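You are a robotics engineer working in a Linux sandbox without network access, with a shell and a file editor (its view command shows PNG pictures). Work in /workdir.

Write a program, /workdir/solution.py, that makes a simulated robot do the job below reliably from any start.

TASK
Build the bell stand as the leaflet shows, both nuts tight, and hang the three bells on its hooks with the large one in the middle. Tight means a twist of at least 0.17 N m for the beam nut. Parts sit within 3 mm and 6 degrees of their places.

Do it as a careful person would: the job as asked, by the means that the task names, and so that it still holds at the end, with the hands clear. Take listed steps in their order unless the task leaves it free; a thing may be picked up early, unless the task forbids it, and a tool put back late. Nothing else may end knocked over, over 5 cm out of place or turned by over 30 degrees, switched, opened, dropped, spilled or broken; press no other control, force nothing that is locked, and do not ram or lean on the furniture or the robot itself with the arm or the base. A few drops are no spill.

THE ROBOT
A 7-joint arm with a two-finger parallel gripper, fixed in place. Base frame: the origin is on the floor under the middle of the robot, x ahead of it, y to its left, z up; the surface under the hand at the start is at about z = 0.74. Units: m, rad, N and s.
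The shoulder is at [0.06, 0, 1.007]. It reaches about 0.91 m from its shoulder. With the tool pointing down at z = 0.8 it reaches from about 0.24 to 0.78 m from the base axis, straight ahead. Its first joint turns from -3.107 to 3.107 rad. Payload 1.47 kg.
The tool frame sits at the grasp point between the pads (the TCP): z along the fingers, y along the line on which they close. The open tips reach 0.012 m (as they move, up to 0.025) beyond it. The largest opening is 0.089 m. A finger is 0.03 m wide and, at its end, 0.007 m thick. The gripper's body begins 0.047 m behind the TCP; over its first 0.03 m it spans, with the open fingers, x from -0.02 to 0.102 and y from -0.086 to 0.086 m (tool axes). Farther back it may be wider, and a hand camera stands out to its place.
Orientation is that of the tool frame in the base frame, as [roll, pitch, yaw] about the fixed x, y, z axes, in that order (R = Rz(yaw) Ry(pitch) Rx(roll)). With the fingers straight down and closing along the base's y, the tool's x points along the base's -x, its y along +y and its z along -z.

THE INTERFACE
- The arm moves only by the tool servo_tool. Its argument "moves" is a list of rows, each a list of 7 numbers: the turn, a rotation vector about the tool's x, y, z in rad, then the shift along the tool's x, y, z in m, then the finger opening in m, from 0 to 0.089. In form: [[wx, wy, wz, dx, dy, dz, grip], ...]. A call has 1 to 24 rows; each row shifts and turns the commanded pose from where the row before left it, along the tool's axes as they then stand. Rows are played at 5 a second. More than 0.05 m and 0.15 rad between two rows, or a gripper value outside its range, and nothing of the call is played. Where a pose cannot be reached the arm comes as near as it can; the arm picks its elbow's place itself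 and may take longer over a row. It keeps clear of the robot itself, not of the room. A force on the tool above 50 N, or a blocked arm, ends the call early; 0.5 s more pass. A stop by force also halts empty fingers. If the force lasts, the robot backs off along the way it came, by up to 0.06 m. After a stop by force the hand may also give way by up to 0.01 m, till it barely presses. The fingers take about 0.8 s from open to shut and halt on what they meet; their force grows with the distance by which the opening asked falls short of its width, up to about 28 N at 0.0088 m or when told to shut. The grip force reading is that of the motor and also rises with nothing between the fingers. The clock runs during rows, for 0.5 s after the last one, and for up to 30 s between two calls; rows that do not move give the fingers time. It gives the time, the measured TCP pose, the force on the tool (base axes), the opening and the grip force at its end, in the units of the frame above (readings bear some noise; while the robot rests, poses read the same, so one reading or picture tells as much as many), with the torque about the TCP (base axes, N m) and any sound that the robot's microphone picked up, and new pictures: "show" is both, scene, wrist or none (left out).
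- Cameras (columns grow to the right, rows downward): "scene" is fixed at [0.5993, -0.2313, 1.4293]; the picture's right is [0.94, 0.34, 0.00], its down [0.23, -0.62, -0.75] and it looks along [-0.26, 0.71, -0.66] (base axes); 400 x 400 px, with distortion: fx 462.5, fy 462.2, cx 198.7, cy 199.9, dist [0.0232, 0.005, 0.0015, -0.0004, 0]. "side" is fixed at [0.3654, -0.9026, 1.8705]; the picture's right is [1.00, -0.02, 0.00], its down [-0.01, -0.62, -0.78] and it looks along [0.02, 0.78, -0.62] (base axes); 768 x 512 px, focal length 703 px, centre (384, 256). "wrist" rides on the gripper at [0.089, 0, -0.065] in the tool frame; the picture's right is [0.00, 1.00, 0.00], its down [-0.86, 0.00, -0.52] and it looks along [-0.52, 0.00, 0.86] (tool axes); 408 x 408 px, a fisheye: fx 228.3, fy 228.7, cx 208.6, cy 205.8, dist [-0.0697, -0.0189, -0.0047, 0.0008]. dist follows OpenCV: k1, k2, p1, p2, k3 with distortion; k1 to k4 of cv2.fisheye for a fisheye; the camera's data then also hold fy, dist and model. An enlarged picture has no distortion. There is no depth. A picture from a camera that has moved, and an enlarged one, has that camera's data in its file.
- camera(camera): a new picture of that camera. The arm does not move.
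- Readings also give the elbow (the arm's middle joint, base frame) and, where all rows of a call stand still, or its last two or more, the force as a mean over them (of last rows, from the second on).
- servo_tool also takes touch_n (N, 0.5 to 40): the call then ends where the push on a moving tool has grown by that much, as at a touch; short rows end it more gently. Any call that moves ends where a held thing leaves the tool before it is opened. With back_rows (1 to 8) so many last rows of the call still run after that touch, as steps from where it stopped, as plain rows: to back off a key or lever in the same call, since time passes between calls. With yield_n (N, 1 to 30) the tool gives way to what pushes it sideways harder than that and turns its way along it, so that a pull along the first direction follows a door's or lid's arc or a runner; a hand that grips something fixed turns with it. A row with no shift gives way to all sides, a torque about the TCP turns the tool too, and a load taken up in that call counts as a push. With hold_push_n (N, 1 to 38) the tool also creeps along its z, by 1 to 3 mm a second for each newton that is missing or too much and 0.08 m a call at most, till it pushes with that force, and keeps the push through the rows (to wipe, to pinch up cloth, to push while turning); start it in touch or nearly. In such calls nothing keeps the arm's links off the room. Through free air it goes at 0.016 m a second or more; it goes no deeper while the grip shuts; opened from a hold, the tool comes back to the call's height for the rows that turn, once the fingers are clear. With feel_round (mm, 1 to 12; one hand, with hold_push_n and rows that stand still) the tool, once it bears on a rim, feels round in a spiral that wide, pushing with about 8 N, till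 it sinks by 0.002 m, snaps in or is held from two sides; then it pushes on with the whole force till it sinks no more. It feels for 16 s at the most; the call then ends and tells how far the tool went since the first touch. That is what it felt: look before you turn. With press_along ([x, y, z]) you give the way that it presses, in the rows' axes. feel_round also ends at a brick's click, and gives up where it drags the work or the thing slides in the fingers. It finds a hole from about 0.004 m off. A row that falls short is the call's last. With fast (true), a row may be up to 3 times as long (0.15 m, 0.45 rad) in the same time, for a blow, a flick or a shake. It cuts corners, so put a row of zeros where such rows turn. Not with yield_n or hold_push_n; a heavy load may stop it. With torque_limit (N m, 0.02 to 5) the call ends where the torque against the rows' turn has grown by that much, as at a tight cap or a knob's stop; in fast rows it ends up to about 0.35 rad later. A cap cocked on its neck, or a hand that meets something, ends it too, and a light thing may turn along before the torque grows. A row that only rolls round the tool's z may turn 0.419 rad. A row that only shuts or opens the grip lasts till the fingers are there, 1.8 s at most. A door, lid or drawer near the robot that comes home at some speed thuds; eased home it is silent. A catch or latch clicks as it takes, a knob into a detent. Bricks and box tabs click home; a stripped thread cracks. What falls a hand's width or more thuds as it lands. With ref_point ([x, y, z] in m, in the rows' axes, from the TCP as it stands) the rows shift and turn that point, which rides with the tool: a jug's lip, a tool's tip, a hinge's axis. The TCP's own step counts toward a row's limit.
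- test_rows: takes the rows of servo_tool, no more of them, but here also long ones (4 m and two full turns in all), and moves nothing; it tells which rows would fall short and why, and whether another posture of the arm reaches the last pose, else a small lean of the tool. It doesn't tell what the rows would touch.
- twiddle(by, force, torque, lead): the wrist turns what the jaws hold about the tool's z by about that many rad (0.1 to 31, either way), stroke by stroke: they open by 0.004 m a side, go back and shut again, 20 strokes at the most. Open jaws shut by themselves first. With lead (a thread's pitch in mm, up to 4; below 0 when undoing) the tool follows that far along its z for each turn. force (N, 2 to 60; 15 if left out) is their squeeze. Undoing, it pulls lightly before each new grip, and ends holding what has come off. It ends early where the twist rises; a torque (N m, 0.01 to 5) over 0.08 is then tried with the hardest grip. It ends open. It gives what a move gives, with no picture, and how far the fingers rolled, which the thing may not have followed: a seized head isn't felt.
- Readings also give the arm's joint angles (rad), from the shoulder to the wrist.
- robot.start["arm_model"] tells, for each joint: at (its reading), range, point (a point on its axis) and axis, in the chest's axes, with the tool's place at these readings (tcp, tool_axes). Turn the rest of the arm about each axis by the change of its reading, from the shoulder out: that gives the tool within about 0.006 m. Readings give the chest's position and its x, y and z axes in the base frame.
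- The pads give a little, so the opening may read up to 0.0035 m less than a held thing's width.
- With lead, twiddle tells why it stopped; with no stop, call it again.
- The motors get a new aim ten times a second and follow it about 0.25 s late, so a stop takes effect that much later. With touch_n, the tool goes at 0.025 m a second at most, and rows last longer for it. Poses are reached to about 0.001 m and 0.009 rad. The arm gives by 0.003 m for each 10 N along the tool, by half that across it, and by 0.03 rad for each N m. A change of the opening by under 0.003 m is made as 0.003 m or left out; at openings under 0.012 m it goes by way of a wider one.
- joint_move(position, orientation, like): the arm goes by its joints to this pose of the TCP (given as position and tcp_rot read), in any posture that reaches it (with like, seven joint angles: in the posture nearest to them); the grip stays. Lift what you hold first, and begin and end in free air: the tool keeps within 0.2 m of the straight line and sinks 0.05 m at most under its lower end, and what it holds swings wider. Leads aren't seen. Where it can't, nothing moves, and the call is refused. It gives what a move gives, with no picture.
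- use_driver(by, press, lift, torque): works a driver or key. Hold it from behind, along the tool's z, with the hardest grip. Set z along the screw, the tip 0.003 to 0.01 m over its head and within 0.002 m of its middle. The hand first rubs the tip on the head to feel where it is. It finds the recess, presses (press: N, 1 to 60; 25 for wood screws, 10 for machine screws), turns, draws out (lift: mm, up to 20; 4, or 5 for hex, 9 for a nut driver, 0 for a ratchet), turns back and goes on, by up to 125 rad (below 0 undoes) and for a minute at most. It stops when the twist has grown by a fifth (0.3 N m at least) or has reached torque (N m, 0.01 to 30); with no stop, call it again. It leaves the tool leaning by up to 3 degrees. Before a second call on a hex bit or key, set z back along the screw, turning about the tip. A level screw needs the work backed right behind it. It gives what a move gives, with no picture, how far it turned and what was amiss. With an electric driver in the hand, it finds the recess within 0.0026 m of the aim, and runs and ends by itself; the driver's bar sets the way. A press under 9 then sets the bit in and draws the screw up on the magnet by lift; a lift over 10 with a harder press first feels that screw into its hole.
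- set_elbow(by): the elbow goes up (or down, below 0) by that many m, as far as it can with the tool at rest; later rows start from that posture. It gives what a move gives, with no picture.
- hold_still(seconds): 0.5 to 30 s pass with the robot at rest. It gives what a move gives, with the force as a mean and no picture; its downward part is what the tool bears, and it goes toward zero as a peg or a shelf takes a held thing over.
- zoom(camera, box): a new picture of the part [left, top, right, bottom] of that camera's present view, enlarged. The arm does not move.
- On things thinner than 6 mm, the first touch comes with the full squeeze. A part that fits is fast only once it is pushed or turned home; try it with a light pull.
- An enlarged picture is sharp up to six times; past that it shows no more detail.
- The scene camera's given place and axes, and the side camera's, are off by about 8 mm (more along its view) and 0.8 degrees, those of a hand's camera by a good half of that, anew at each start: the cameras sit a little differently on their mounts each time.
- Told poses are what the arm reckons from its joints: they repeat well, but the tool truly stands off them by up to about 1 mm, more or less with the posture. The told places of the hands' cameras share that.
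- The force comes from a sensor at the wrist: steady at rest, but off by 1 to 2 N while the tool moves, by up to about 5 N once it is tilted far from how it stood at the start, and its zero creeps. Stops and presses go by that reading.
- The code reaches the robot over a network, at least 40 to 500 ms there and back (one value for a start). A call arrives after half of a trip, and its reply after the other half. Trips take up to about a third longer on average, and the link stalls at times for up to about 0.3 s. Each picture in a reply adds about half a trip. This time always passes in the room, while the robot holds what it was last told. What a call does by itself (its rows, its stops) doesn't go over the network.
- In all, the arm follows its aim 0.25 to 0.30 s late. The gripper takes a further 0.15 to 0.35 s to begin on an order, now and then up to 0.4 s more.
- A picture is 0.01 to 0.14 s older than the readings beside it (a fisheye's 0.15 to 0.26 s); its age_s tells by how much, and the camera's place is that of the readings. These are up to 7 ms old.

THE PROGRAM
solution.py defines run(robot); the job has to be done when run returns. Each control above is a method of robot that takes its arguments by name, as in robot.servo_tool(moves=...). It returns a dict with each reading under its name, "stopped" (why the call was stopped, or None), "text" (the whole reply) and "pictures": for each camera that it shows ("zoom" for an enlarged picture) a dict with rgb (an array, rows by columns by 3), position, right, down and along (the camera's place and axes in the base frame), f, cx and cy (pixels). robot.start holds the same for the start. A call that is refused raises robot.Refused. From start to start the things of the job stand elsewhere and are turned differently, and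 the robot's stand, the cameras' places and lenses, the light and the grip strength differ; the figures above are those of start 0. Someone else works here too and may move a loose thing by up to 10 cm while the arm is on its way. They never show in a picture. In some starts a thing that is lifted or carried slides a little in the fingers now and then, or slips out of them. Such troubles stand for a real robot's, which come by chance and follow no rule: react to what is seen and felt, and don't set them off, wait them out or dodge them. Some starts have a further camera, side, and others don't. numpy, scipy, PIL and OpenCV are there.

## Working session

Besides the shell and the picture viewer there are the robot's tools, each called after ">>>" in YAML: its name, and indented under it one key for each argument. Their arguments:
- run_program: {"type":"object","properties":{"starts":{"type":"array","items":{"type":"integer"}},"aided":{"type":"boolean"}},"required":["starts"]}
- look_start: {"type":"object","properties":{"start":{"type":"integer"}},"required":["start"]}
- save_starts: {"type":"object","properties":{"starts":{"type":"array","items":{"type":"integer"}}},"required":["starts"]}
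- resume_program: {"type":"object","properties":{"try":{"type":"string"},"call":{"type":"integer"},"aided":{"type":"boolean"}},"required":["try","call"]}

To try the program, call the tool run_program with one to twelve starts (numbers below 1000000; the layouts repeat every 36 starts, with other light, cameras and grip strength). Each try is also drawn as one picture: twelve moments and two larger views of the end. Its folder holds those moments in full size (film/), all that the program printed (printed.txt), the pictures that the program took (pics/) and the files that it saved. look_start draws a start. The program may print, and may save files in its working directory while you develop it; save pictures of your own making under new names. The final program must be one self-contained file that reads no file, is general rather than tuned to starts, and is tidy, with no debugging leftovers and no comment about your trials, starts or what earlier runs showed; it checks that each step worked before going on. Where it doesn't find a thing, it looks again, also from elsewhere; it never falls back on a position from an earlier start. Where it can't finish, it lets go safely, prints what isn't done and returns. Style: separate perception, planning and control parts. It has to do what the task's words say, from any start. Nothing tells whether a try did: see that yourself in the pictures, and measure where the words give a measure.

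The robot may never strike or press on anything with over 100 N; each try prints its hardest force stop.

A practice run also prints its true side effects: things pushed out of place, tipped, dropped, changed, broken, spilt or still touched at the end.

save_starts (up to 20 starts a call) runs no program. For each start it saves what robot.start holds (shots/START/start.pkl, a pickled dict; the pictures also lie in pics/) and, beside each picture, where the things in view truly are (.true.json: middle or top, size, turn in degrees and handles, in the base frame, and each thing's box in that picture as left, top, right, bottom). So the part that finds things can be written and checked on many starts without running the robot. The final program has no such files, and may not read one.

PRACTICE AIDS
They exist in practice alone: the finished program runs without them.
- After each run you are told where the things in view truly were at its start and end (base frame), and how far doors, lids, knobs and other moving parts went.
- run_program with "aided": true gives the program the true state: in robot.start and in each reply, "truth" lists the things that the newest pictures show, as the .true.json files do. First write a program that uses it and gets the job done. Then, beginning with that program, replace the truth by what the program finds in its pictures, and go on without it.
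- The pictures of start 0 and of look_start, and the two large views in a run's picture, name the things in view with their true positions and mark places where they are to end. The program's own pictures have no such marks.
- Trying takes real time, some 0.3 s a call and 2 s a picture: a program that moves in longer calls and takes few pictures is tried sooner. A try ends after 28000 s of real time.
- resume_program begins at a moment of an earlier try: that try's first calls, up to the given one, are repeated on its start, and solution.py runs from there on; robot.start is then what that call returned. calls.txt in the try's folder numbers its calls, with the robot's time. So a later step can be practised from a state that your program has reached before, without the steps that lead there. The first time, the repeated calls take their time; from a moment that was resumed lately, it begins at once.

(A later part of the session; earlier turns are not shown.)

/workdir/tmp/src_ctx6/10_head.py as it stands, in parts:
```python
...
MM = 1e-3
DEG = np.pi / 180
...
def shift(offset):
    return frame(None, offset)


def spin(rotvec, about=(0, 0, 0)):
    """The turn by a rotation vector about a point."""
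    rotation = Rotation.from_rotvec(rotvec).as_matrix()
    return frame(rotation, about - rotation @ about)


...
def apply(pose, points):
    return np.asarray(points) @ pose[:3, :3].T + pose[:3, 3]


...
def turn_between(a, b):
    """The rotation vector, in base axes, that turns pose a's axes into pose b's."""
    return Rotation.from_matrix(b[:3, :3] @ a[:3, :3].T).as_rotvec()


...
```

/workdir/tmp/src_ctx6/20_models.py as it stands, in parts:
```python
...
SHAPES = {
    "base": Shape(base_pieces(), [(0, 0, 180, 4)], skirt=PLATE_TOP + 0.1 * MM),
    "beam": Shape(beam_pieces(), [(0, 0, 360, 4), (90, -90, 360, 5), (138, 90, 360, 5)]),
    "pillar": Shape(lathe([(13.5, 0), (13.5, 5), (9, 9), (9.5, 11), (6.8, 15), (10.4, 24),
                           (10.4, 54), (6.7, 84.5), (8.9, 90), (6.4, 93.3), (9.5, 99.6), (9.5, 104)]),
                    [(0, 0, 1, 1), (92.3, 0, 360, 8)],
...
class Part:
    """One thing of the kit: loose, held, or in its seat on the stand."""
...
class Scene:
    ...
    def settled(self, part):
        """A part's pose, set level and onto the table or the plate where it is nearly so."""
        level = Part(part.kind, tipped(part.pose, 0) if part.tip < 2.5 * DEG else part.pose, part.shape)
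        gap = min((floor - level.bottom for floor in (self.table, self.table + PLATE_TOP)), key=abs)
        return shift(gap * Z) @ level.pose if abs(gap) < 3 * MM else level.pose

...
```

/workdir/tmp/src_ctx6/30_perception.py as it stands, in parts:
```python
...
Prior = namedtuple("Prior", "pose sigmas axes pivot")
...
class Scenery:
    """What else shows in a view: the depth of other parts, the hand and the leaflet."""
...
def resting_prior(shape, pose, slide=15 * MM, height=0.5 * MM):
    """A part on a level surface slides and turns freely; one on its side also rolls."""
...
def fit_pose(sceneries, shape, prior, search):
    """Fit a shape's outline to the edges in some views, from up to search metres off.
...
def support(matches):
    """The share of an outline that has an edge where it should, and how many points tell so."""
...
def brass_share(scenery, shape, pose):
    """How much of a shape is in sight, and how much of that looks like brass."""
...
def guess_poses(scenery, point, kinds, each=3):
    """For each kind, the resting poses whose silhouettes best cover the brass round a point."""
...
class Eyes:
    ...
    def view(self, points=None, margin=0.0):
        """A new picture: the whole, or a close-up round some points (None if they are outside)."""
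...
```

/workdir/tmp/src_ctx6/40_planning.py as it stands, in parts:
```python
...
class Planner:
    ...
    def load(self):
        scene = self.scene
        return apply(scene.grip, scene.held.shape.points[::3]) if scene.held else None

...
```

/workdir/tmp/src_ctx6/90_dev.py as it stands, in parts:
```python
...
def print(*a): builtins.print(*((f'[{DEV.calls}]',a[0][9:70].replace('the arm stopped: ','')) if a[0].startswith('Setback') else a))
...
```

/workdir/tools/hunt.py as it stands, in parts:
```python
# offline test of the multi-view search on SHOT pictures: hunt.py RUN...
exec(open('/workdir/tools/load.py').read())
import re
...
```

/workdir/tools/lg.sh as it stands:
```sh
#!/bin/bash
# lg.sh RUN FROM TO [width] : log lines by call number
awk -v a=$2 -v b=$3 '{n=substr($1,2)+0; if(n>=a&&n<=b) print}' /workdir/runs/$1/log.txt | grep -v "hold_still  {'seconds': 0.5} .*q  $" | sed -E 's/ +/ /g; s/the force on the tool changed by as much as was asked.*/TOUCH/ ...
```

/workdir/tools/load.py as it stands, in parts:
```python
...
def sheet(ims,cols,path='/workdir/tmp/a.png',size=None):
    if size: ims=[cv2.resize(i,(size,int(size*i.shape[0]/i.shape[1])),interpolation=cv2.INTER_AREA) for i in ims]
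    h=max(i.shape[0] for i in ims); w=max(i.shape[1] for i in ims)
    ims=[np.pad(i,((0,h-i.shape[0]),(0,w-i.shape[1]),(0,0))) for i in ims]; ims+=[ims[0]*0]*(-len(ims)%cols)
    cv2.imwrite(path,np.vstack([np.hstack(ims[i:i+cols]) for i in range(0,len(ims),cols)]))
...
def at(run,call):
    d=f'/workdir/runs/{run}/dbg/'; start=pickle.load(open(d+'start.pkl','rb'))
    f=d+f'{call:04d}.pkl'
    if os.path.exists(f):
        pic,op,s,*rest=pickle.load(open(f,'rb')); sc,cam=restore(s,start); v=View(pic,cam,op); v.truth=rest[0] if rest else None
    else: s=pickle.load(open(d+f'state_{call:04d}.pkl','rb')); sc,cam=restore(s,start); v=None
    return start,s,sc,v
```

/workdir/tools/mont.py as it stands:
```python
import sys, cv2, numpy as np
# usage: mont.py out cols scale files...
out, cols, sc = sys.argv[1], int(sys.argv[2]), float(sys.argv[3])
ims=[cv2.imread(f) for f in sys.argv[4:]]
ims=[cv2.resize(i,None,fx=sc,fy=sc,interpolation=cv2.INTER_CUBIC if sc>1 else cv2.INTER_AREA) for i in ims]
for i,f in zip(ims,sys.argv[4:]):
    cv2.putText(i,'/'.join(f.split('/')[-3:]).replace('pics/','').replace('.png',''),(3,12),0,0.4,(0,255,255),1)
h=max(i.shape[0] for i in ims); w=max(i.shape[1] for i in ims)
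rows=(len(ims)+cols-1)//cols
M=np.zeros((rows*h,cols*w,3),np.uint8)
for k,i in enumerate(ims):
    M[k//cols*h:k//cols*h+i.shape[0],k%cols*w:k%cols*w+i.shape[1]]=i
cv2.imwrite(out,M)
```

```bash
cd /workdir && sed -n 401,770p src/30_perception.py
```

```text
                continue
            covered, visible = (cv2.matchTemplate(image, mask, cv2.TM_CCORR) for image in (brass, ground))
            overlap = covered / (area + 2 * (visible - covered) + 0.3 * (mask.sum() - visible))
            _, score, _, corner = cv2.minMaxLoc(overlap)
            moved = view.hit(pixel + (np.array(corner) - pad - low) / scale, middle[2])
            scored.append((score, shift(moved - middle) @ pose))
        chosen = []
        for score, pose in sorted(scored, key=lambda entry: -entry[0]):
            if len(chosen) < each and all(np.linalg.norm(turn_between(pose, other)) > 28 * DEG
                                          for _, _, other in chosen):
                chosen.append((score, kind, pose))
        guesses += chosen
    return sorted(guesses, key=lambda guess: -guess[0])


def identify(scenery, point, kinds, height_error=0.7 * MM):
    """The part that best explains the brass round a point, or None."""
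    guesses = guess_poses(scenery, point, kinds)
    best, best_merit = None, 0.0
    for overlap, kind, pose in guesses[:8]:
        if overlap < 0.55 * guesses[0][0]:
            break
        shape = SHAPES[kind]
        prior = resting_prior(shape, pose, height=height_error)
        pose, matches = fit_pose([scenery], shape, prior, 4 * MM + 2 * height_error)
        if kind in BELLS and support(matches)[0] > 0.55:
            pose, matches = fit_ring([scenery], shape, resting_prior(shape, pose))
        agreement, count = support(matches)
        visible, brassy = brass_share(scenery, shape, pose)
        merit = agreement ** 2 * overlap
        if agreement > 0.74 and count > 25 and visible > 0.55 and brassy > 0.85 and merit > best_merit:
            best, best_merit = Part(kind, pose), merit
    return best


def edge_evidence(scenery, reach):
    """For each pixel and each of eight directions, from 0 to 1, whether a new edge is that near.

    A ninth layer tells where there may be brass. Where something else shows, all are in between.
    """
    view, scene = scenery.view, scenery.scene
    shade = cv2.GaussianBlur(np.log(view.image[..., :3] + 15), (0, 0), 1.0)
    shade = np.dstack([shade.mean(2), *(1.5 * (shade[..., k] - shade[..., 2]) for k in (0, 1))])
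    dx, dy = (cv2.Sobel(shade, cv2.CV_32F, k, 1 - k) for k in (1, 0))
    edges = cv2.Canny((1e3 * dx).astype(np.int16), (1e3 * dy).astype(np.int16), 120, 240, L2gradient=True)
    directions = np.arctan2(2 * (dx * dy).sum(2), (dx * dx - dy * dy).sum(2))
    known = np.zeros_like(edges)
    for part in scenery.parts:
        for pixel in outline(view, part.shape, part.pose)[1]:
            cv2.circle(known, np.round(pixel).astype(int).tolist(), 2, 1, -1)
    layers = []
    for direction in np.arange(8) * np.pi / 4:
        fitting = (edges > 0) & (known == 0) & (np.cos(directions - direction) > np.cos(45 * DEG))
        layers.append(np.exp(-(cv2.distanceTransform(np.uint8(~fitting), cv2.DIST_L2, 3) / reach) ** 2))
    layers.append(cv2.dilate(view.image[..., 3], np.ones((3, 3))))
    evidence = np.dstack(layers)
    others = Scenery(view, scene, [part for part in scenery.parts if part.kind != "base"])
    evidence[~others.open_ground] = [0.45] * 8 + [0.7]
    evidence[[0, -1]] = evidence[:, [0, -1]] = [0.35] * 8 + [0.5]
    return evidence


def sweep(sceneries, shape, spots, count=14):
    """The resting poses at some spots whose outlines have the most edges in all the views."""
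    middle, found = np.median(spots, axis=0), []
    offsets = (spots - middle).astype(np.float32)
    maps = [edge_evidence(s, 3 * MM * s.view.focal / s.view.project(middle)[1]) for s in sceneries]
    for rest in shape.rests + shape.leans:
        pose, scores = shift(middle) @ rest, np.zeros(len(spots))
        for scenery, evidence in zip(sceneries, maps):
            view = scenery.view
            points, _, normals, inner = outline(view, shape, pose)
            pick = np.flatnonzero(~inner)[::max((~inner).sum() // 24, 1)]
            layers = np.round(np.arctan2(normals[pick, 1], normals[pick, 0]) * 8 / np.pi).astype(int) % 8
            points = np.vstack([points[pick], (shape.centre + 2 * points[pick[::3]]) / 3])
            layers = np.pad(layers, (0, len(points) - len(layers)), constant_values=8)
            local = apply(inverse(view.pose) @ pose, points).astype(np.float32)
            local = local + (offsets @ view.pose[:3, :3]).astype(np.float32)[:, None]
            u, v = (np.clip(view.focal * local[..., k] / local[..., 2] + view.centre[k] + 0.5,
                            0, view.size[k] - 1).astype(int) for k in (0, 1))
            scores += evidence[v, u, layers].sum(1) / max(len(layers), 1)
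        for _ in range(3):
            best = scores.argmax()
            found.append((scores[best], shift(offsets[best]) @ pose))
            scores[np.linalg.norm(spots - spots[best], axis=1) < 0.015] = 0
    chosen = []
    for _, pose in sorted(found, key=lambda entry: -entry[0]):
        alike = [other for other in chosen if np.linalg.norm(apply(pose - other, shape.centre)) < 0.02]
        if len(chosen) < count and len(alike) < count // 2 and not any(
                np.linalg.norm(turn_between(pose, other)) < 20 * DEG for other in alike):
            chosen.append(pose)
    return chosen


def free_fit(sceneries, part, poses):
    """The best fit of a part that may lie any way, starting from each of some poses.

    Returns the share of its outline that has edges, and its pose.
    """
    shape, best = part.shape, (0.0, None)
    others = cKDTree(np.vstack([other.points for other in sceneries[0].parts] + [-Z]))
    for pose in poses:
        for search in (8 * MM, 3 * MM):
            prior = Prior(pose, np.repeat([8 * MM, 0.25], 3), np.eye(3), apply(pose, shape.centre))
            pose, matches = fit_pose(sceneries, shape, prior, search)
        if part.kind in BELLS and support(matches)[0] > 0.55:
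            pose, matches = fit_ring(sceneries, shape, prior._replace(pose=pose))
        agreement, count = support(matches)
        points = apply(pose, shape.points)
        sunk = (others.query(points)[0] < 2 * MM) | (points[:, 2] < sceneries[0].scene.table - 3 * MM)
        if agreement > best[0] and count > 40 and sunk.mean() < 0.25:
            best = (agreement, pose)
    return best


def calibrate(camera, sightings, table):
    """Fit the camera's mount, the table's height and the parts' poses to all sightings.

    A sighting is (part, edge match). Returns the table's height; the rest is set in place.
    """
    parts = list(dict.fromkeys(part for part, _ in sightings))
    priors = [resting_prior(part.shape, shift((table - part.bottom) * Z) @ part.pose, 0.03, 0.3 * MM)
              for part in parts]
    sigmas = np.concatenate([[8 * MM] * 3, [0.01] * 3, [0.003], [2 * MM]] + [p.sigmas for p in priors])

    def settle(scaled):
        values = scaled * sigmas
        camera.error = values[:7]
        for part, prior, change in zip(parts, priors, values[8:].reshape(-1, 6)):
            part.pose = shift(values[7] * Z) @ displaced(prior, change)
        return table + values[7]

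    def misses(scaled):
        settle(scaled)
        rows = [scaled]
        for part, match in sightings:
            pixels, depth = match.view.project(apply(part.pose, match.points))
            miss = ((pixels - match.pixels) * match.normals).sum(1) * depth / match.view.focal
            weights = match.weights / (1 + match.offsets ** 2)
            rows.append(miss / (0.15 * MM) * np.sqrt(6 * weights / max(weights.sum(), 20)))
        return np.concatenate(rows)

    return settle(least_squares(misses, np.zeros(len(sigmas)), method="lm").x)


def whiteness(views, points, leaflet=None):
    """How much lighter than the table some points look, from 0 to 1; 0.5 where they don't show."""
    total, seen = np.zeros((2, len(points)))
    for view in views:
        eye, (pixels, depth) = view.pose[:3, 3], view.project(points)
        weight = view.sample(view.free, pixels, False) * (depth > 0.1)
        weight = weight / np.maximum(np.linalg.norm(points - eye, axis=1), 0.1) ** 6
        if leaflet is not None:
            weight *= ~leaflet.hides(eye, points)
        total += weight * np.clip(view.sample(view.light, pixels) - 1.4, 0, 1)
        seen += weight
    return np.where(seen > 0, total / np.maximum(seen, 1e-6), 0.5).astype(np.float32)


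def find_leaflet(views, table):
    """The leaflet's pose, from its bright front edge on the dark table, or None."""
    cell, half = 4 * MM, 275
    axis = (np.arange(2 * half + 1) - half) * cell
    ground = np.dstack([*np.meshgrid(axis, axis), np.full((len(axis),) * 2, table)])
    white = whiteness(views, ground.reshape(-1, 3)).reshape(ground.shape[:2])
    width = int(round(LEAFLET_WIDTH / cell))
    end = width // 2
    best = (0.35, None)
    for bearing in np.arange(-180, 180, 1.0):
        turning = cv2.getRotationMatrix2D((half, half), bearing, 1)
        turned = cv2.warpAffine(white, turning, white.shape, borderValue=0.5)[:, half:]
        strip, spot = cv2.blur(turned, (3, width - 4)), cv2.blur(turned, (3, 5))
        behind, corner = np.roll(strip, -2, 1), np.roll(spot, -3, 1)
        edges = [behind - np.roll(strip, 2, 1)]
        edges += [np.roll(corner, side * (end - 3), 0) - np.roll(corner, side * (end + 3), 0)
                  for side in (-1, 1)]
        _, score, _, (x, y) = cv2.minMaxLoc(0.6 * np.minimum.reduce(edges) + 0.4 * edges[0])
        if score > best[0]:
            best = (score, spin(bearing * DEG * Z) @ shift([x * cell, (y - half) * cell, table]))
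    return best[1]


def find_wall(views, leaflet):
    """A pose on the table's back edge, x into the wall; at the leaflet's back if none shows."""
    depths, beside = np.arange(-8, 60) * 3 * MM + LEAFLET_DEPTH, np.arange(-0.6, 0.6, 0.01)
    grid = np.array(list(itertools.product(depths, beside[np.abs(beside) > 0.23], [0])))
    best = (0.1, leaflet @ shift(LEAFLET_DEPTH * X))
    for turn in np.arange(-4, 4.1, 0.5) * DEG:
        pose = leaflet @ spin(turn * Z)
        white = whiteness(views, apply(pose, grid), leaflet_solid(leaflet, 15 * MM))
        profile = white.reshape(len(depths), -1).mean(1)
        rise = profile[4:] - profile[:-4]
        if rise.max() > best[0]:
            best = (rise.max(), pose @ shift(depths[rise.argmax() + 2] * X))
    return best[1]


class Eyes:
    """Takes pictures with the hand camera and keeps the scene in step with them."""

    def __init__(self, robot, hand, scene):
        self.robot, self.hand, self.scene = robot, hand, scene
        self.camera = HandCamera(robot.start)

    def view(self, points=None, margin=0.0):
        """A new picture: the whole, or a close-up round some points (None if they are outside)."""
        self.hand.settle()
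        if points is None:
            picture = self.robot.camera(camera="wrist")["pictures"]["wrist"]
        else:
            around = margin * np.vstack([np.eye(3), -np.eye(3)])
            box = self.camera.zoom_box(self.hand.pose, (points[:, None] + around).reshape(-1, 3))
            if box is None:
                return None
            picture = self.robot.zoom(camera="wrist", box=box)["pictures"]["zoom"]
        view = View(picture, self.camera, self.hand.width)
        if self.scene.held:
            self.scene.held.pose = view.tool @ self.scene.grip
        return view

    def size_up(self, views):
        """Find the leaflet, the wall and, roughly, the base. Returns whether all were found."""
        scene = self.scene
        self.camera.tint = np.median([view.tint for view in views])
        scene.leaflet = find_leaflet(views, scene.table)
        if scene.leaflet is None:
            return False
        scene.wall = find_wall(views, scene.leaflet)
        patches = [(scenery, point, radius) for scenery in (Scenery(view, scene) for view in views)
                   for point, radius in brass_patches(scenery) if radius > 0.07]
        for scenery, point, _ in sorted(patches, key=lambda patch: patch[0].view.project(patch[1])[1]):
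            base = identify(scenery, point, ["base"], 6 * MM)
            if base:
                scene.parts = [base]
                return True
        return False

    def calibrate(self, views):
        """Fit the camera's mount to views of the base from different sides."""
        scene, base = self.scene, self.scene.first("base")
        for search, height in ((20 * MM, 8 * MM), (6 * MM, 2 * MM), (2 * MM, 0.5 * MM)):
            prior = resting_prior(base.shape, base.pose, height=height)
            fits = [fit_pose([Scenery(view, scene, [])], base.shape, prior, search)[1] for view in views]
            sightings = [(base, matches[0]) for matches in fits if support(matches)[0] > 0.7]
            if len(sightings) < 4:
                return False
            scene.table = calibrate(self.camera, sightings, scene.table)
        return True

    def scan(self):
        """Drop the loose parts that have left their places, and add those that have turned up.

        Returns the places of brass that could not be made out.
        """
        scene, view = self.scene, self.view()
        confirmed, tried, unexplained = [], [], []
        for part in scene.loose():
            visible, brassy = brass_share(Scenery(view, scene, scene.besides(part)), part.shape, part.pose)
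            if visible > 0.4 and view.project(part.centre)[1] < 0.55:
                if brassy < 0.75 and not (part.examined and brassy > 0.4):
                    scene.lose(part)
                else:
                    confirmed.append(part)
        while len(tried) < 12:
            patches = [(point, radius) for point, radius in brass_patches(Scenery(view, scene))
                       if all(np.linalg.norm(point - other) > 0.015 for other in tried)]
            kinds = set(scene.missing()) | {part.kind for part in scene.loose() if part not in confirmed}
            if not patches or not kinds:
                break
            point, radius = patches[0]
            tried.append(point)
            if not scene.missing() and np.linalg.norm(point - view.tool[:3, 3]) > 0.35:
                continue
            close = self.view(point[None], 1.3 * radius + 0.015)
            part = close and identify(Scenery(close, scene), point, sorted(kinds))
            if part and self.admit(part, confirmed):
                confirmed.append(part)
            else:
                unexplained.append(point)
        return unexplained

    def admit(self, part, confirmed):
        """Add a part to the scene, in place of one of its kind that may have been moved."""
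        scene = self.scene
        if part.kind not in scene.missing():
            doubtful = [other for other in scene.loose() if other.kind == part.kind and other not in confirmed]
            gone = min(doubtful, key=lambda other: np.linalg.norm(other.centre - part.centre))
            if np.linalg.norm(gone.centre - part.centre) > 0.16:
                return False
            scene.parts.remove(gone)
        scene.parts.append(part)
        return True

    def examine(self, views, part, place, radius):
        """Fit a part to views from several sides, however it lies round a place.

        Returns the share of its outline that has edges there.
        """
        scene = self.scene
        sceneries = [Scenery(view, scene, scene.besides(part)) for view in views if view]
        if len(sceneries) < 2:
            return 0.0
        poses = sweep(sceneries, part.shape, scene.landing_spots(part.kind, place, radius))
        poses += [scene.seat_pose(seat) @ spin(turn * Z) for seat in scene.open_seats()
                  for turn in (0, np.pi) if seat.kind == part.kind]
        agreement, pose = free_fit(sceneries, part, poses + [part.pose])
        if pose is not None:
            part.pose, part.examined = pose, True
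            part.pose = scene.settled(part)
        return agreement

    def fit(self, part, priors_in, search, needed=0.65, margin=0.05):
        """The part's pose in a new close-up, or None if it does not show where it is expected.

        priors_in gives the likely poses for a view. Small changes are tried first, and a larger
        one has to fit better by a margin.
        """
        view = self.view(part.points[::10], search + 4 * MM)
        if view is None:
            return None
        scenery, best = Scenery(view, self.scene, self.scene.besides(part)), None
        priors = priors_in(view)
        for prior, reach in [(priors[0], 1.5 * MM), (priors[0], 5 * MM)] + [(p, search) for p in priors]:
            pose, matches = fit_pose([scenery], part.shape, prior, reach)
            agreement, count = support(matches)
            if agreement > needed and count > 20 and brass_share(scenery, part.shape, pose)[1] > 0.8:
                best, needed = pose, agreement + margin
            if needed > 0.88 + margin:
                break
        return best

    def locate(self, part, search=6 * MM, needed=0.65):
        """Measure where a part rests. Returns whether it was found."""
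        prior = resting_prior(part.shape, self.scene.settled(part))
        pose = self.fit(part, lambda view: [prior], search, needed)
        if pose is not None and part.kind == "base":
            self.scene.move_base(pose)
        if pose is not None:
            part.pose = pose
        return pose is not None

    def check_stand(self):
        """Measure where the stand is. Returns whether it was found."""
        return self.locate(self.scene.whole_stand())

    def check_seat(self, part):
        """Measure a part on the stand. Returns whether it sits as it should."""
        seat = self.scene.seat_pose(part.seat)
        pose = self.fit(part, lambda view: seated_priors(part, seat), 4 * MM)
        if pose is None or not self.scene.is_seated(pose, part.seat):
            return False
        part.pose = seat if part.kind == "pillar" else pose
        return True

    def check_grip(self):
        """Measure how the held part lies in the hand, if it can be made out there."""
        scene, part = self.scene, self.scene.held
        self.hand.settle()
        part.pose = self.hand.pose @ scene.grip
        pose = self.fit(part, lambda view: held_priors(part.pose, view.tool), 10 * MM, margin=0.1)
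        if pose is not None:
            part.pose, scene.grip = pose, scene.grip @ inverse(part.pose) @ pose
```

```bash
cd /workdir && cat tools/load.py tools/sub.py; ls runs/022_start11/dbg | tail -30; python3 tools/mont.py tmp/m.png 3 1 runs/022_start11/dbg/0123_id*.jpg runs/022_start11/dbg/0123_scan.jpg runs/022_start11/dbg/0137_ex*.jpg runs/022_start11/dbg/0146_ex*.jpg
```

```text
import glob, pickle, sys, os, time, json
for f in sorted(glob.glob('/workdir/src/[1-8]*.py')): exec(compile(open(f).read(),f,'exec'))
np.set_printoptions(suppress=True,linewidth=200,precision=4)
def overlay(view,parts,colour=(0,255,0),im=None):
    if im is None: im=view.image[...,2::-1].clip(0,255).astype(np.uint8).copy()
    for p in parts:
        for u in outline(view,p.shape,p.pose)[1]: im[int(u[1]+.5),int(u[0]+.5)]=colour
    return im
def sheet(ims,cols,path='/workdir/tmp/a.png',size=None):
    if size: ims=[cv2.resize(i,(size,int(size*i.shape[0]/i.shape[1])),interpolation=cv2.INTER_AREA) for i in ims]
    h=max(i.shape[0] for i in ims); w=max(i.shape[1] for i in ims)
    ims=[np.pad(i,((0,h-i.shape[0]),(0,w-i.shape[1]),(0,0))) for i in ims]; ims+=[ims[0]*0]*(-len(ims)%cols)
    cv2.imwrite(path,np.vstack([np.hstack(ims[i:i+cols]) for i in range(0,len(ims),cols)]))
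def restore(s,start):
    sc=Scene(); cam=HandCamera(start)
    sc.parts=[Part(k,p) for k,p,_ in s['parts']]
    for p,x in zip(sc.parts,s['parts']): p.seat=Seat(*x[2]) if x[2] else None
    sc.held=None if s['held'] is None else sc.parts[s['held']]
    sc.grip,sc.table,sc.leaflet,sc.wall=s['grip'],s['table'],s['leaflet'],s['wall']
    if s['ground']: sc.ground=Solid.__new__(Solid); sc.ground.__dict__.update(s['ground'])
    cam.error,cam.tint=s['error'],s['tint']
    return sc,cam
def at(run,call):
    d=f'/workdir/runs/{run}/dbg/'; start=pickle.load(open(d+'start.pkl','rb'))
    f=d+f'{call:04d}.pkl'
    if os.path.exists(f):
        pic,op,s,*rest=pickle.load(open(f,'rb')); sc,cam=restore(s,start); v=View(pic,cam,op); v.truth=rest[0] if rest else None
    else: s=pickle.load(open(d+f'state_{call:04d}.pkl','rb')); sc,cam=restore(s,start); v=None
    return start,s,sc,v
def sub(p,*pairs):
    p='/workdir/src/'+p; s=open(p).read()
    for a,b in zip(pairs[::2],pairs[1::2]):
        assert s.count(a)==1,(p,a,s.count(a)); s=s.replace(a,b)
    open(p,'w').write(s)
def between(p,a,b,new):
    p='/workdir/src/'+p; s=open(p).read(); assert s.count(a)==1,(a,s.count(a)); i=s.index(a); j=s.index(b,i+1) if b else len(s)
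    open(p,'w').write(s[:i]+new+s[j:])
0104.pkl
0104_fitbase.jpg
0105.pkl
0105_fitpillar.jpg
0117.pkl
0117_fitpillar.jpg
0122.pkl
0123.pkl
0123_idnone.jpg
0123_scan.jpg
0127.pkl
0131.pkl
0134.pkl
0137.pkl
0137_ex0beam.jpg
0137_ex1beam.jpg
0140.pkl
0143.pkl
0146.pkl
0146_ex0beam.jpg
0146_ex1beam.jpg
start.pkl
state_0000.pkl
state_0059.pkl
state_0068.pkl
state_0089.pkl
state_0096.pkl
state_0117.pkl
state_0123.pkl
state_0146.pkl
```

View /workdir/tmp/m.png

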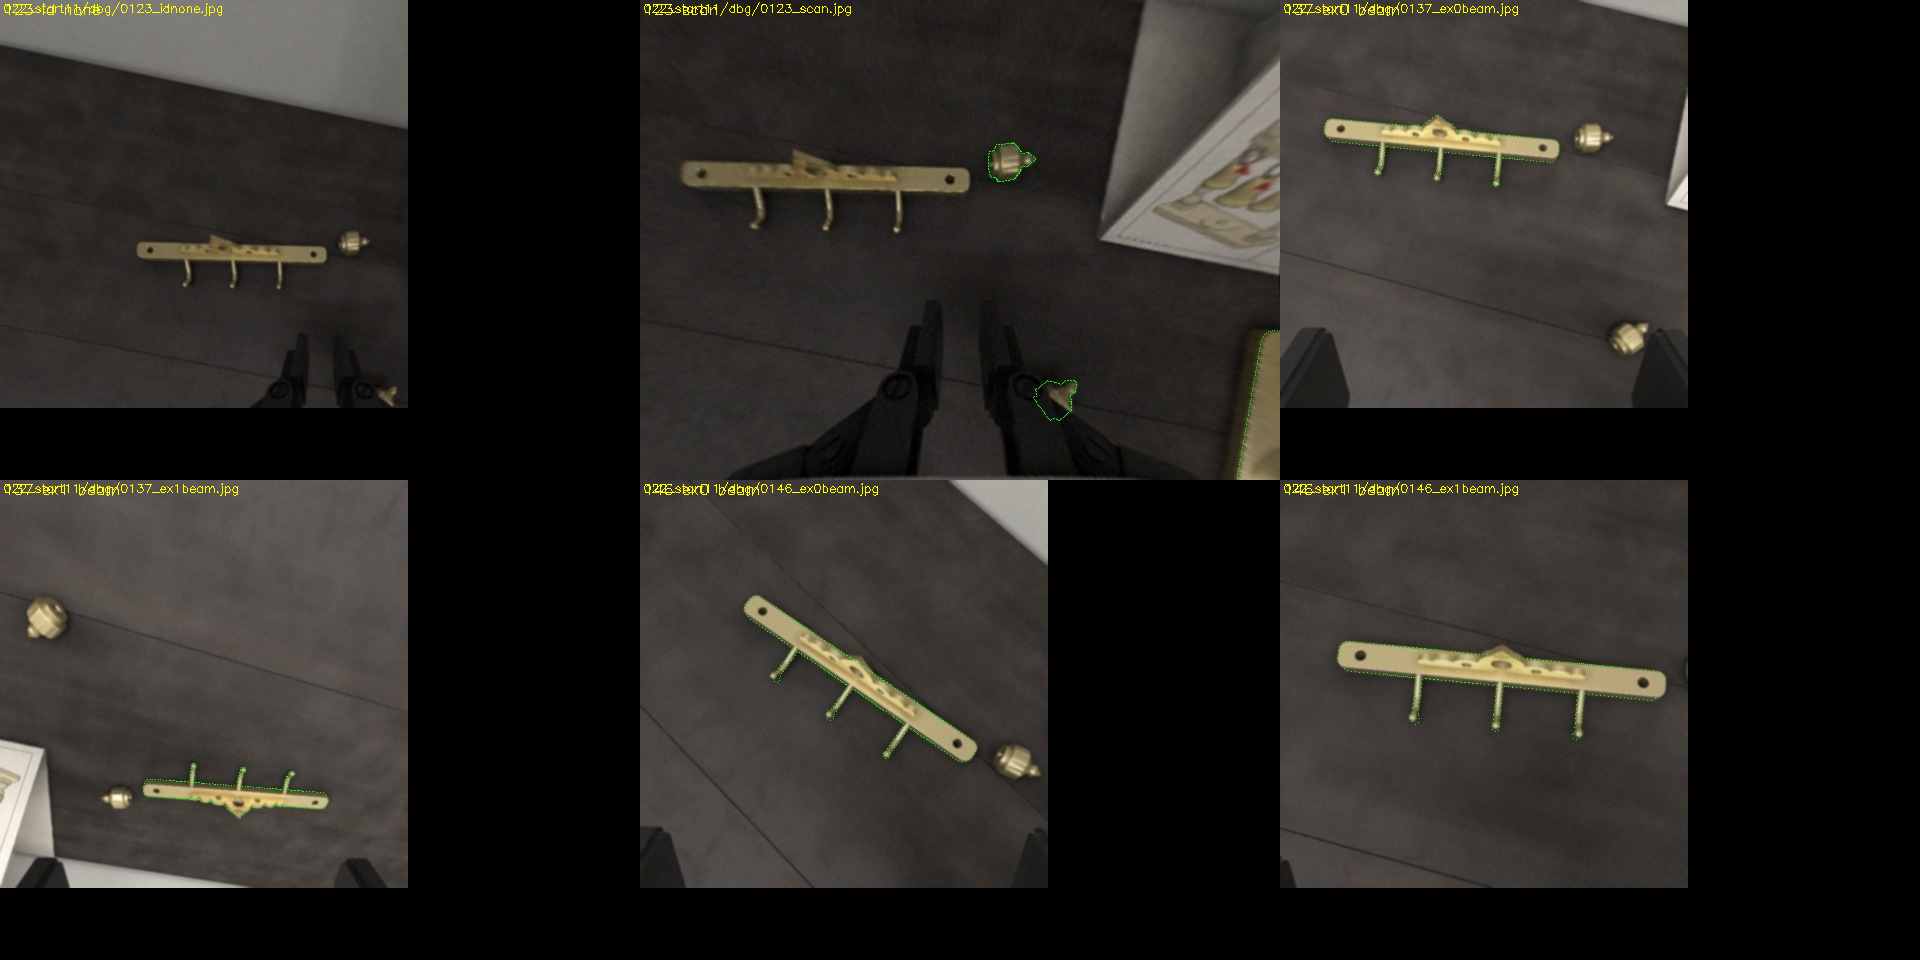

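```bash
cd /workdir && export OPENBLAS_NUM_THREADS=1 && cat > tmp/t1.py <<'E'
exec(open('/workdir/tools/load.py').read())
run='022_start11'
st,s,sc,v=at(run,123)
sy=Scenery(v,sc); pt=np.array([0.203,0.857,0.759])
g=guess_poses(sy,pt,['beam'])
for o,k,p in g:
    pose,m=fit_pose([sy],SHAPES[k],resting_prior(SHAPES[k],p,height=.0007),.0054)
    print(round(o,2),apply(p,SHAPES[k].centre),round(np.degrees(np.arccos(p[2,2]))),np.round(support(m),2),brass_share(sy,SHAPES[k],pose),apply(pose,SHAPES[k].centre))
vs=[at(run,c)[3] for c in (127,131,134,137)]; sc=at(run,137)[2]
sys_=[Scenery(v,sc) for v in vs]
P=Part('beam',shift([.194,.8527,.7612])@spin(-35.4*DEG*Z)@shift(-SHAPES['beam'].centre))
for calls in ((127,131,134,137),(140,143,146)):
    sys_=[Scenery(at(run,c)[3],sc) for c in calls]
    pose=P.pose
    for search in (8*MM,3*MM):
        prior=Prior(pose,np.repeat([8*MM,.25],3),np.eye(3),apply(pose,P.shape.centre)); pose,m=fit_pose(sys_,P.shape,prior,search)
        print(search,np.round(support(m),2),[round(support([x])[0],2) for x in m],apply(pose,P.shape.centre),np.degrees(turn_between(P.pose,pose)))
    for y in sys_:
        pose,m=fit_pose([y],P.shape,resting_prior(P.shape,sc.settled(P)),4*MM); print('  single',np.round(support(m),2),apply(pose,P.shape.centre),np.degrees(turn_between(P.pose,pose)))
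E
python3 tmp/t1.py
```

```text
0.84 [0.1946 0.8528 0.7612] 0 [  0.66 289.  ] (np.float64(1.0), np.float64(1.0)) [0.1938 0.8529 0.7611]/workdir/tmp/t1.py:8: RuntimeWarning: invalid value encountered in arccos
  print(round(o,2),apply(p,SHAPES[k].centre),round(np.degrees(np.arccos(p[2,2]))),np.round(support(m),2),brass_share(sy,SHAPES[k],pose),apply(pose,SHAPES[k].centre))
Traceback (most recent call last):
  File "/workdir/tmp/t1.py", line 8, in <module>
    print(round(o,2),apply(p,SHAPES[k].centre),round(np.degrees(np.arccos(p[2,2]))),np.round(support(m),2),brass_share(sy,SHAPES[k],pose),apply(pose,SHAPES[k].centre))
                                               ~~~~~^^^^^^^^^^^^^^^^^^^^^^^^^^^^^^^
ValueError: cannot convert float NaN to integer
```

```bash
cd /workdir && export OPENBLAS_NUM_THREADS=1 && sed -i 's/np.arccos(p\[2,2\])/np.arccos(min(1,p[2,2]))/' tmp/t1.py && cat >> tmp/t1.py <<'E'
ims=[]
for c in (123,140,143,146):
    y=Scenery(at(run,c)[3],sc); pose,m=fit_pose([y],P.shape,resting_prior(P.shape,sc.settled(P)),4*MM); m=m[0]
    im=y.view.image[...,2::-1].clip(0,255).astype(np.uint8).copy(); im=cv2.resize(im,None,fx=2,fy=2,interpolation=cv2.INTER_CUBIC)
    for u,o,w in zip(m.pixels-m.offsets[:,None]*m.normals,m.offsets/np.maximum(m.tolerance,1e-6),m.weights):
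        cv2.circle(im,(int(2*u[0]+1),int(2*u[1]+1)),1,(0,255,0) if abs(o)<1 and w>.08 else (0,0,255) if w>.08 else (255,0,0),-1)
    ims.append(im[200:650])
sheet(ims,2)
E
python3 tmp/t1.py
```

```text
0.84 [0.1946 0.8528 0.7612] 0 [  0.66 289.  ] (np.float64(1.0), np.float64(1.0)) [0.1938 0.8529 0.7611]
0.66 [0.2135 0.8789 0.7612] 0 [  0.42 291.  ] (np.float64(1.0), np.float64(0.9280660377358491)) [0.2126 0.8792 0.761 ]
0.58 [0.213  0.8741 0.7643] 90 [  0.59 250.  ] (np.float64(1.0), np.float64(0.8649764150943396)) [0.2124 0.8796 0.7645]
0.008 [   0.89 1206.  ] [np.float64(0.97), np.float64(0.98), np.float64(0.62), np.float64(0.99)] [0.194  0.8526 0.7615] [ 0.4657 -0.5908  0.0174]
0.003 [   0.89 1208.  ] [np.float64(0.97), np.float64(0.98), np.float64(0.62), np.float64(0.99)] [0.194  0.8526 0.7616] [ 0.4302 -0.5724  0.0147]
  single [  0.97 278.  ] [0.1944 0.8527 0.7612] [-0.0018  0.0019  0.1196]
  single [  0.98 274.  ] [0.1944 0.8534 0.7612] [-0.0009 -0.002   0.168 ]
  single [  0.64 305.  ] [0.1941 0.8532 0.761 ] [ 0.0003 -0.0075  0.0835]
  single [  0.99 348.  ] [0.1942 0.8528 0.7611] [ 0.0121 -0.0101  0.0912]
0.008 [   0.78 1010.  ] [np.float64(0.64), np.float64(0.99), np.float64(0.7)] [0.1942 0.8528 0.7608] [ 0.2335 -0.1457  0.1   ]
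0.003 [   0.78 1010.  ] [np.float64(0.64), np.float64(0.99), np.float64(0.7)] [0.1942 0.8528 0.7608] [ 0.2399 -0.1548  0.0995]
  single [  0.64 334.  ] [0.1943 0.8528 0.7612] [-0.0014 -0.0009  0.0904]
  single [  0.98 340.  ] [0.1942 0.8526 0.7613] [-0.0024 -0.001   0.0961]
  single [  0.76 342.  ] [0.1942 0.853  0.7609] [ 0.0193 -0.0127  0.0783]
```

View /workdir/tmp/a.png

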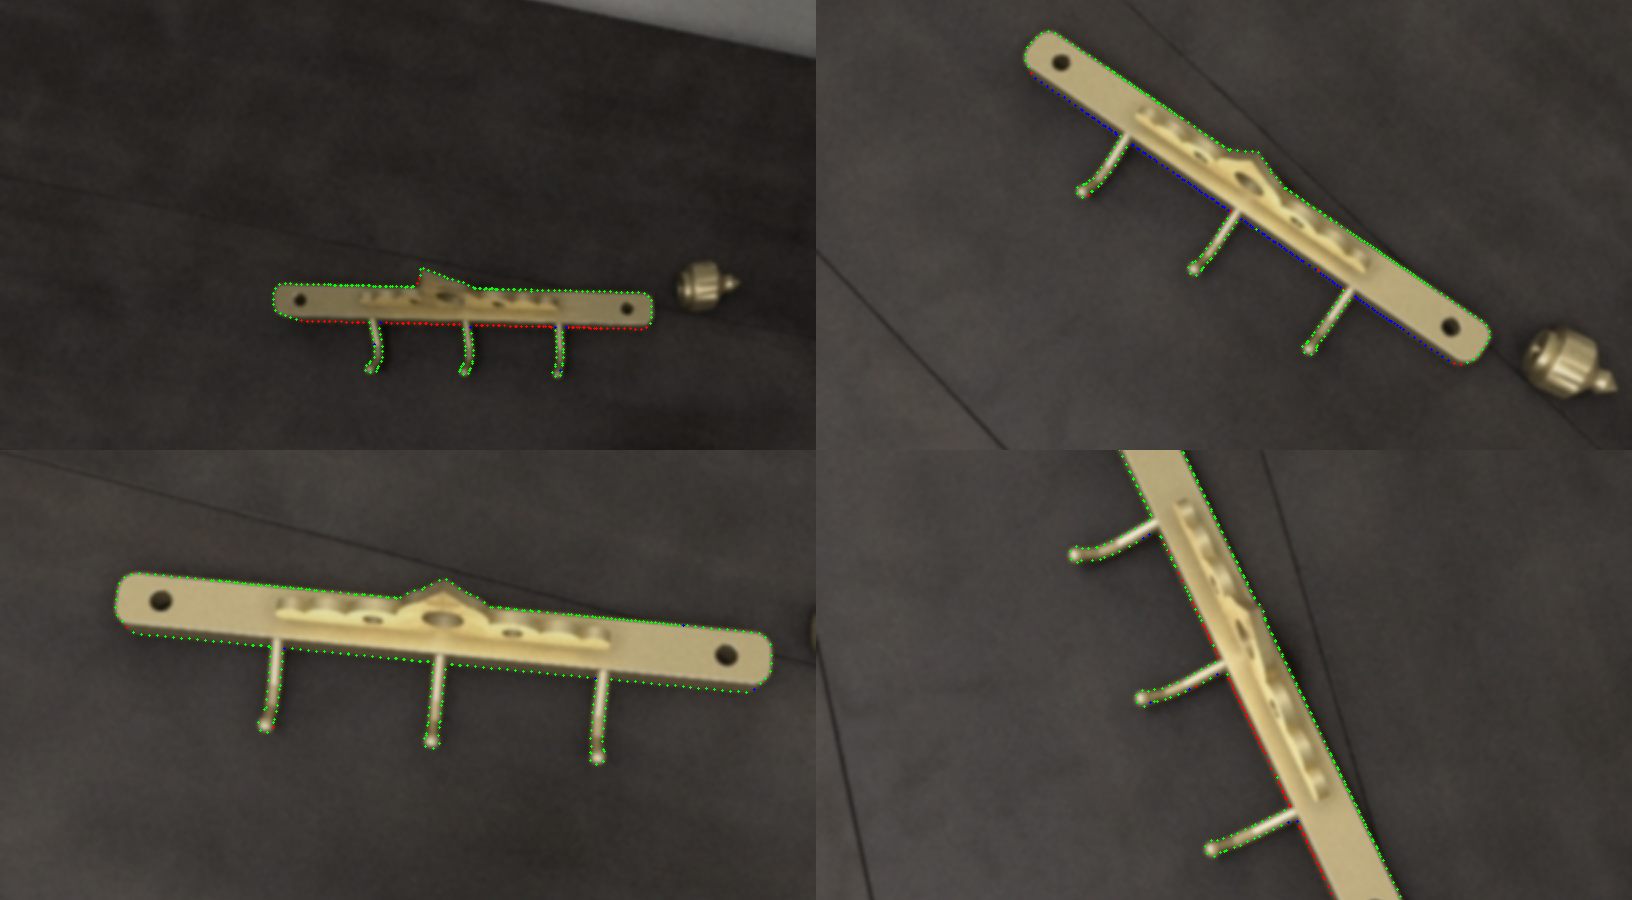

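```bash
cd /workdir && tools/lg.sh 022_start2 85 310 230 | grep -E "PLAN|NUDGE|EXAMINE|raise|touch|hold_push|fit|scan" | head -60; python3 tools/mont.py tmp/m.png 4 1 runs/022_start2/dbg/0126_ex0*.jpg runs/022_start2/dbg/0199_ex0*.jpg runs/022_start2/dbg/0281_ex0*.jpg runs/022_start2/dbg/0368_ex0*.jpg
```

```text
[85 121s] fit pillar [ 0.92 253. ] moved [ 1.2 -2.1 -0.1] [-0. -0. -0.] [0.0041,0.588,0.7915] yaw -0.0 tilt 0.0 ERR [0.1,0.0,-0.5] true yaw 53.0 tilt 0
[87 125s] servo_tool 10 {'touch_n': 4.0} [0.0038,0.5876,0.8407] F [-0.1,-0.1,-0.3] T [0.03,-0.03,0.0] w 0.0327 0.1 q 
[89 129s] servo_tool 5 {'touch_n': 12.0} [0.0042,0.5877,0.8603] F [-0.1,-0.1,-2.7] T [0.03,-0.02,-0.01] w 0.0184 27.4 q 
[91 130s] fit pillar held [ 0.93 186. ] moved [-0.1 -0.4 0.9] [0.4 0.4 0.2] [0.004,0.5884,0.8109] yaw -0.4 tilt 0.4 ERR [-0.0,0.4,-1.1] true yaw 53.0 tilt 0
[93 139s] raise the arm stopped: stopped in row 15: the held thing left the tool; the commanded pose is now the measured one
[95 144s] servo_tool 15 {'touch_n': 12.0} [0.3719,0.4649,0.9838] F [-0.2,-0.1,-0.4] T [0.03,-0.03,-0.01] w 0.0 23.1 q [0.61,0.31,0.44,1.63,-0.15,1.22,-1.58] 
[110 166s] EXAMINE pillar 0.13 4 0.81 [0.3357,0.542,0.7514] yaw 125.8 tilt 92.1 ERR [0.7,0.0,-0.6] true yaw -145.0 tilt 92 rel [ 19. -76. 12.] 5.8s
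[126 194s] EXAMINE pillar 0.02 4 0.85 [0.3355,0.5417,0.7511] yaw 125.7 tilt 92.3 ERR [0.5,-0.3,-0.9] true yaw -145.0 tilt 92 rel [ 19. -75. 11.] 3.6s
[126 194s] PLAN none 1.6s
[126 194s] NUDGE None 0.1s
[126 194s] raise no way was found to move the pillar
[140 219s] EXAMINE pillar 0.13 4 0.79 [0.3356,0.5419,0.7513] yaw 125.6 tilt 92.5 ERR [0.6,-0.1,-0.7] true yaw -145.0 tilt 92 rel [ 19. -75. 12.] 5.6s
[155 245s] EXAMINE pillar 0.02 4 0.8 [0.3355,0.5417,0.7512] yaw 125.7 tilt 92.3 ERR [0.5,-0.3,-0.8] true yaw -145.0 tilt 92 rel [ 19. -75. 11.] 3.1s
[155 245s] PLAN none 1.3s
[155 245s] NUDGE (array([0.374,0.488,0.783]),array([-0.054,0.076,0. ]),False) 0.4s
[161 261s] scan gone [] missing [] 0.1s
[162 261s] fit pillar [ 0.85 110. ] [0.85,0.85,0.86] moved [ 0.2 -0.1 0.1] [ 0. 0. -0.] [0.3357,0.5417,0.7513] yaw 125.7 tilt 92.2 ERR [0.7,-0.3,-0.7] true yaw -145.0 tilt 92
[164 265s] servo_tool 10 {'touch_n': 4.0} [0.3751,0.4882,0.7836] F [0.3,-0.2,-0.6] T [0.01,0.0,0.0] w 0.0 19.7 q 
[165 271s] servo_tool 24 {'touch_n': 6.0} [0.3331,0.5458,0.7826] F [0.5,-0.3,-0.9] T [0.01,-0.01,0.0] w 0.0 19.9 q stopped in row 24: TOUCH
[166 276s] servo_tool 24 {'touch_n': 12.0} [0.3542,0.4968,0.8231] F [0.5,-0.2,-1.2] T [-0.01,-0.03,0.0] w 0.0 20.0 q 
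[167 278s] servo_tool 5 {'touch_n': 12.0} [0.3429,0.5019,0.8452] F [0.4,-0.4,-1.2] T [0.01,-0.04,0.01] w 0.0 19.8 q 
[184 304s] EXAMINE pillar 0.13 4 0.75 [0.2907,0.5866,0.7513] yaw 126.6 tilt 92.1 ERR [0.7,0.6,0.3] true yaw -145.0 tilt 92 rel [ 80. -94. 12.] 4.8s
[199 332s] EXAMINE pillar 0.02 4 0.91 [0.2905,0.5865,0.7514] yaw 126.6 tilt 92.1 ERR [0.5,0.5,0.4] true yaw -145.0 tilt 92 rel [ 80. -94. 12.] 3.1s
[199 332s] PLAN none 1.2s
[199 332s] NUDGE (array([0.28 ,0.599,0.785]),array([-0.016,-0.012,0. ]),True) 2.5s
[204 350s] scan gone [] missing [] 0.1s
[205 350s] fit pillar [ 0.98 214. ] moved [-0.2 0.1 -0.2] [-0. -0. 0.1] [0.2902,0.5866,0.7511] yaw 126.7 tilt 92.1 ERR [0.2,0.6,0.1] true yaw -145.0 tilt 92
[207 354s] servo_tool 10 {'touch_n': 4.0} [0.2797,0.5986,0.7877] F [0.4,0.1,-0.7] T [-0.02,0.05,-0.01] w 0.0 20.3 q 
[208 355s] servo_tool 2 {'touch_n': 2.0} [0.2799,0.5988,0.7844] F [0.4,-0.2,-0.6] T [0.03,0.07,0.0] w 0.0 20.6 q stopped in row 2: TOUCH
[209 357s] servo_tool 7 {'hold_push_n': 4.0} [0.2651,0.5886,0.7843] F [1.5,-0.1,4.2] T [0.03,-0.03,-0.04] w 0.0 20.9 q 
[210 360s] servo_tool 14 {'touch_n': 12.0} [0.2638,0.5865,0.851] F [0.4,-0.2,-0.7] T [0.04,0.07,-0.01] w 0.0 21.2 q 
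[225 382s] EXAMINE pillar 0.13 4 0.73 [0.2918,0.5876,0.7512] yaw 127.1 tilt 92.4 ERR [-0.2,0.6,-0.8] true yaw -145.0 tilt 92 rel [ 79. -95. 11.] 5.9s
[240 408s] EXAMINE pillar 0.02 4 0.83 [0.2917,0.5877,0.7512] yaw 127.0 tilt 92.4 ERR [-0.3,0.7,-0.8] true yaw -145.0 tilt 92 rel [ 79. -95. 11.] 3.6s
[240 408s] PLAN none 1.4s
[240 408s] NUDGE (array([0.281,0.6 ,0.785]),array([-0.016,-0.012,0. ]),True) 2.8s
[244 420s] scan gone [] missing [] 0.1s
[245 420s] fit pillar [ 0.98 221. ] moved [-0.1 -0.2 0.3] [-0.1 -0.1 -0.1] [0.2917,0.5875,0.7514] yaw 126.9 tilt 92.5 ERR [-0.3,0.5,-0.6] true yaw -145.0 tilt 92
[247 425s] servo_tool 10 {'touch_n': 4.0} [0.2815,0.5994,0.7876] F [0.3,-0.5,-0.8] T [0.07,0.04,0.0] w 0.0 22.1 q 
[248 426s] servo_tool 2 {'touch_n': 2.0} [0.2816,0.5995,0.7847] F [0.0,-0.5,0.0] T [0.09,0.04,0.0] w 0.0 22.6 q stopped in row 2: TOUCH
[249 428s] servo_tool 7 {'hold_push_n': 4.0} [0.2664,0.5889,0.7845] F [1.0,0.3,3.8] T [0.13,-0.03,-0.01] w 0.0 22.5 q 
[250 431s] servo_tool 14 {'touch_n': 12.0} [0.2656,0.5877,0.8508] F [0.2,-0.5,-0.9] T [0.09,0.04,0.0] w 0.0 23.1 q 
[265 452s] EXAMINE pillar 0.13 4 0.73 [0.2832,0.5815,0.7512] yaw 125.0 tilt 92.3 ERR [0.2,0.5,0.2] true yaw -144.0 tilt 92 rel [ 84. -86. 11.] 5.7s
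[281 479s] EXAMINE pillar 0.02 4 0.84 [0.2831,0.5814,0.7512] yaw 124.9 tilt 92.2 ERR [0.1,0.4,0.2] true yaw -144.0 tilt 92 rel [ 84. -86. 11.] 3.3s
[281 479s] PLAN none 1.6s
[281 479s] NUDGE (array([0.32 ,0.53 ,0.783]),array([-0.048,0.068,0. ]),False) 0.5s
[285 490s] scan gone [] missing [] 0.1s
[286 490s] fit pillar [ 0.86 234. ] [0.86,0.86,0.86] moved [ 0.2 0.1 -0.2] [-0.4 -0.2 -0. ] [0.2834,0.5815,0.7506] yaw 124.9 tilt 92.7 ERR [0.4,0.5,-0.4] true yaw -144.0 tilt 92
[288 494s] servo_tool 10 {'touch_n': 4.0} [0.3204,0.53,0.7824] F [-0.2,-0.4,-0.4] T [0.03,-0.03,0.03] w 0.0 22.4 q 
[289 500s] servo_tool 24 {'touch_n': 6.0} [0.2783,0.5885,0.7828] F [0.4,-1.0,0.7] T [0.0,-0.04,0.0] w 0.0 21.9 q 
[290 501s] servo_tool 4 {'touch_n': 6.0} [0.2716,0.5984,0.7819] F [0.1,-1.2,0.0] T [0.02,-0.04,0.02] w 0.0 22.2 q 
[291 507s] servo_tool 24 {'touch_n': 12.0} [0.3087,0.5461,0.8127] F [-0.1,-0.3,-0.5] T [0.01,-0.03,0.02] w 0.0 22.1 q 
[292 509s] servo_tool 7 {'touch_n': 12.0} [0.2988,0.5603,0.8432] F [-0.3,-0.3,-0.4] T [0.01,-0.04,0.03] w 0.0 22.8 q 
[307 530s] EXAMINE pillar 0.13 4 0.76 [0.3478,0.6817,0.7692] yaw 55.9 tilt 71.0 ERR [109.8,33.7,18.2] true yaw -145.0 tilt 92 rel [ 73. -205. 30.] 5.7s
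[307 530s] EXAMINE pillar 0.02 0 0.0 0.0 rel [ 73. -205. 30.] 0.0s
```

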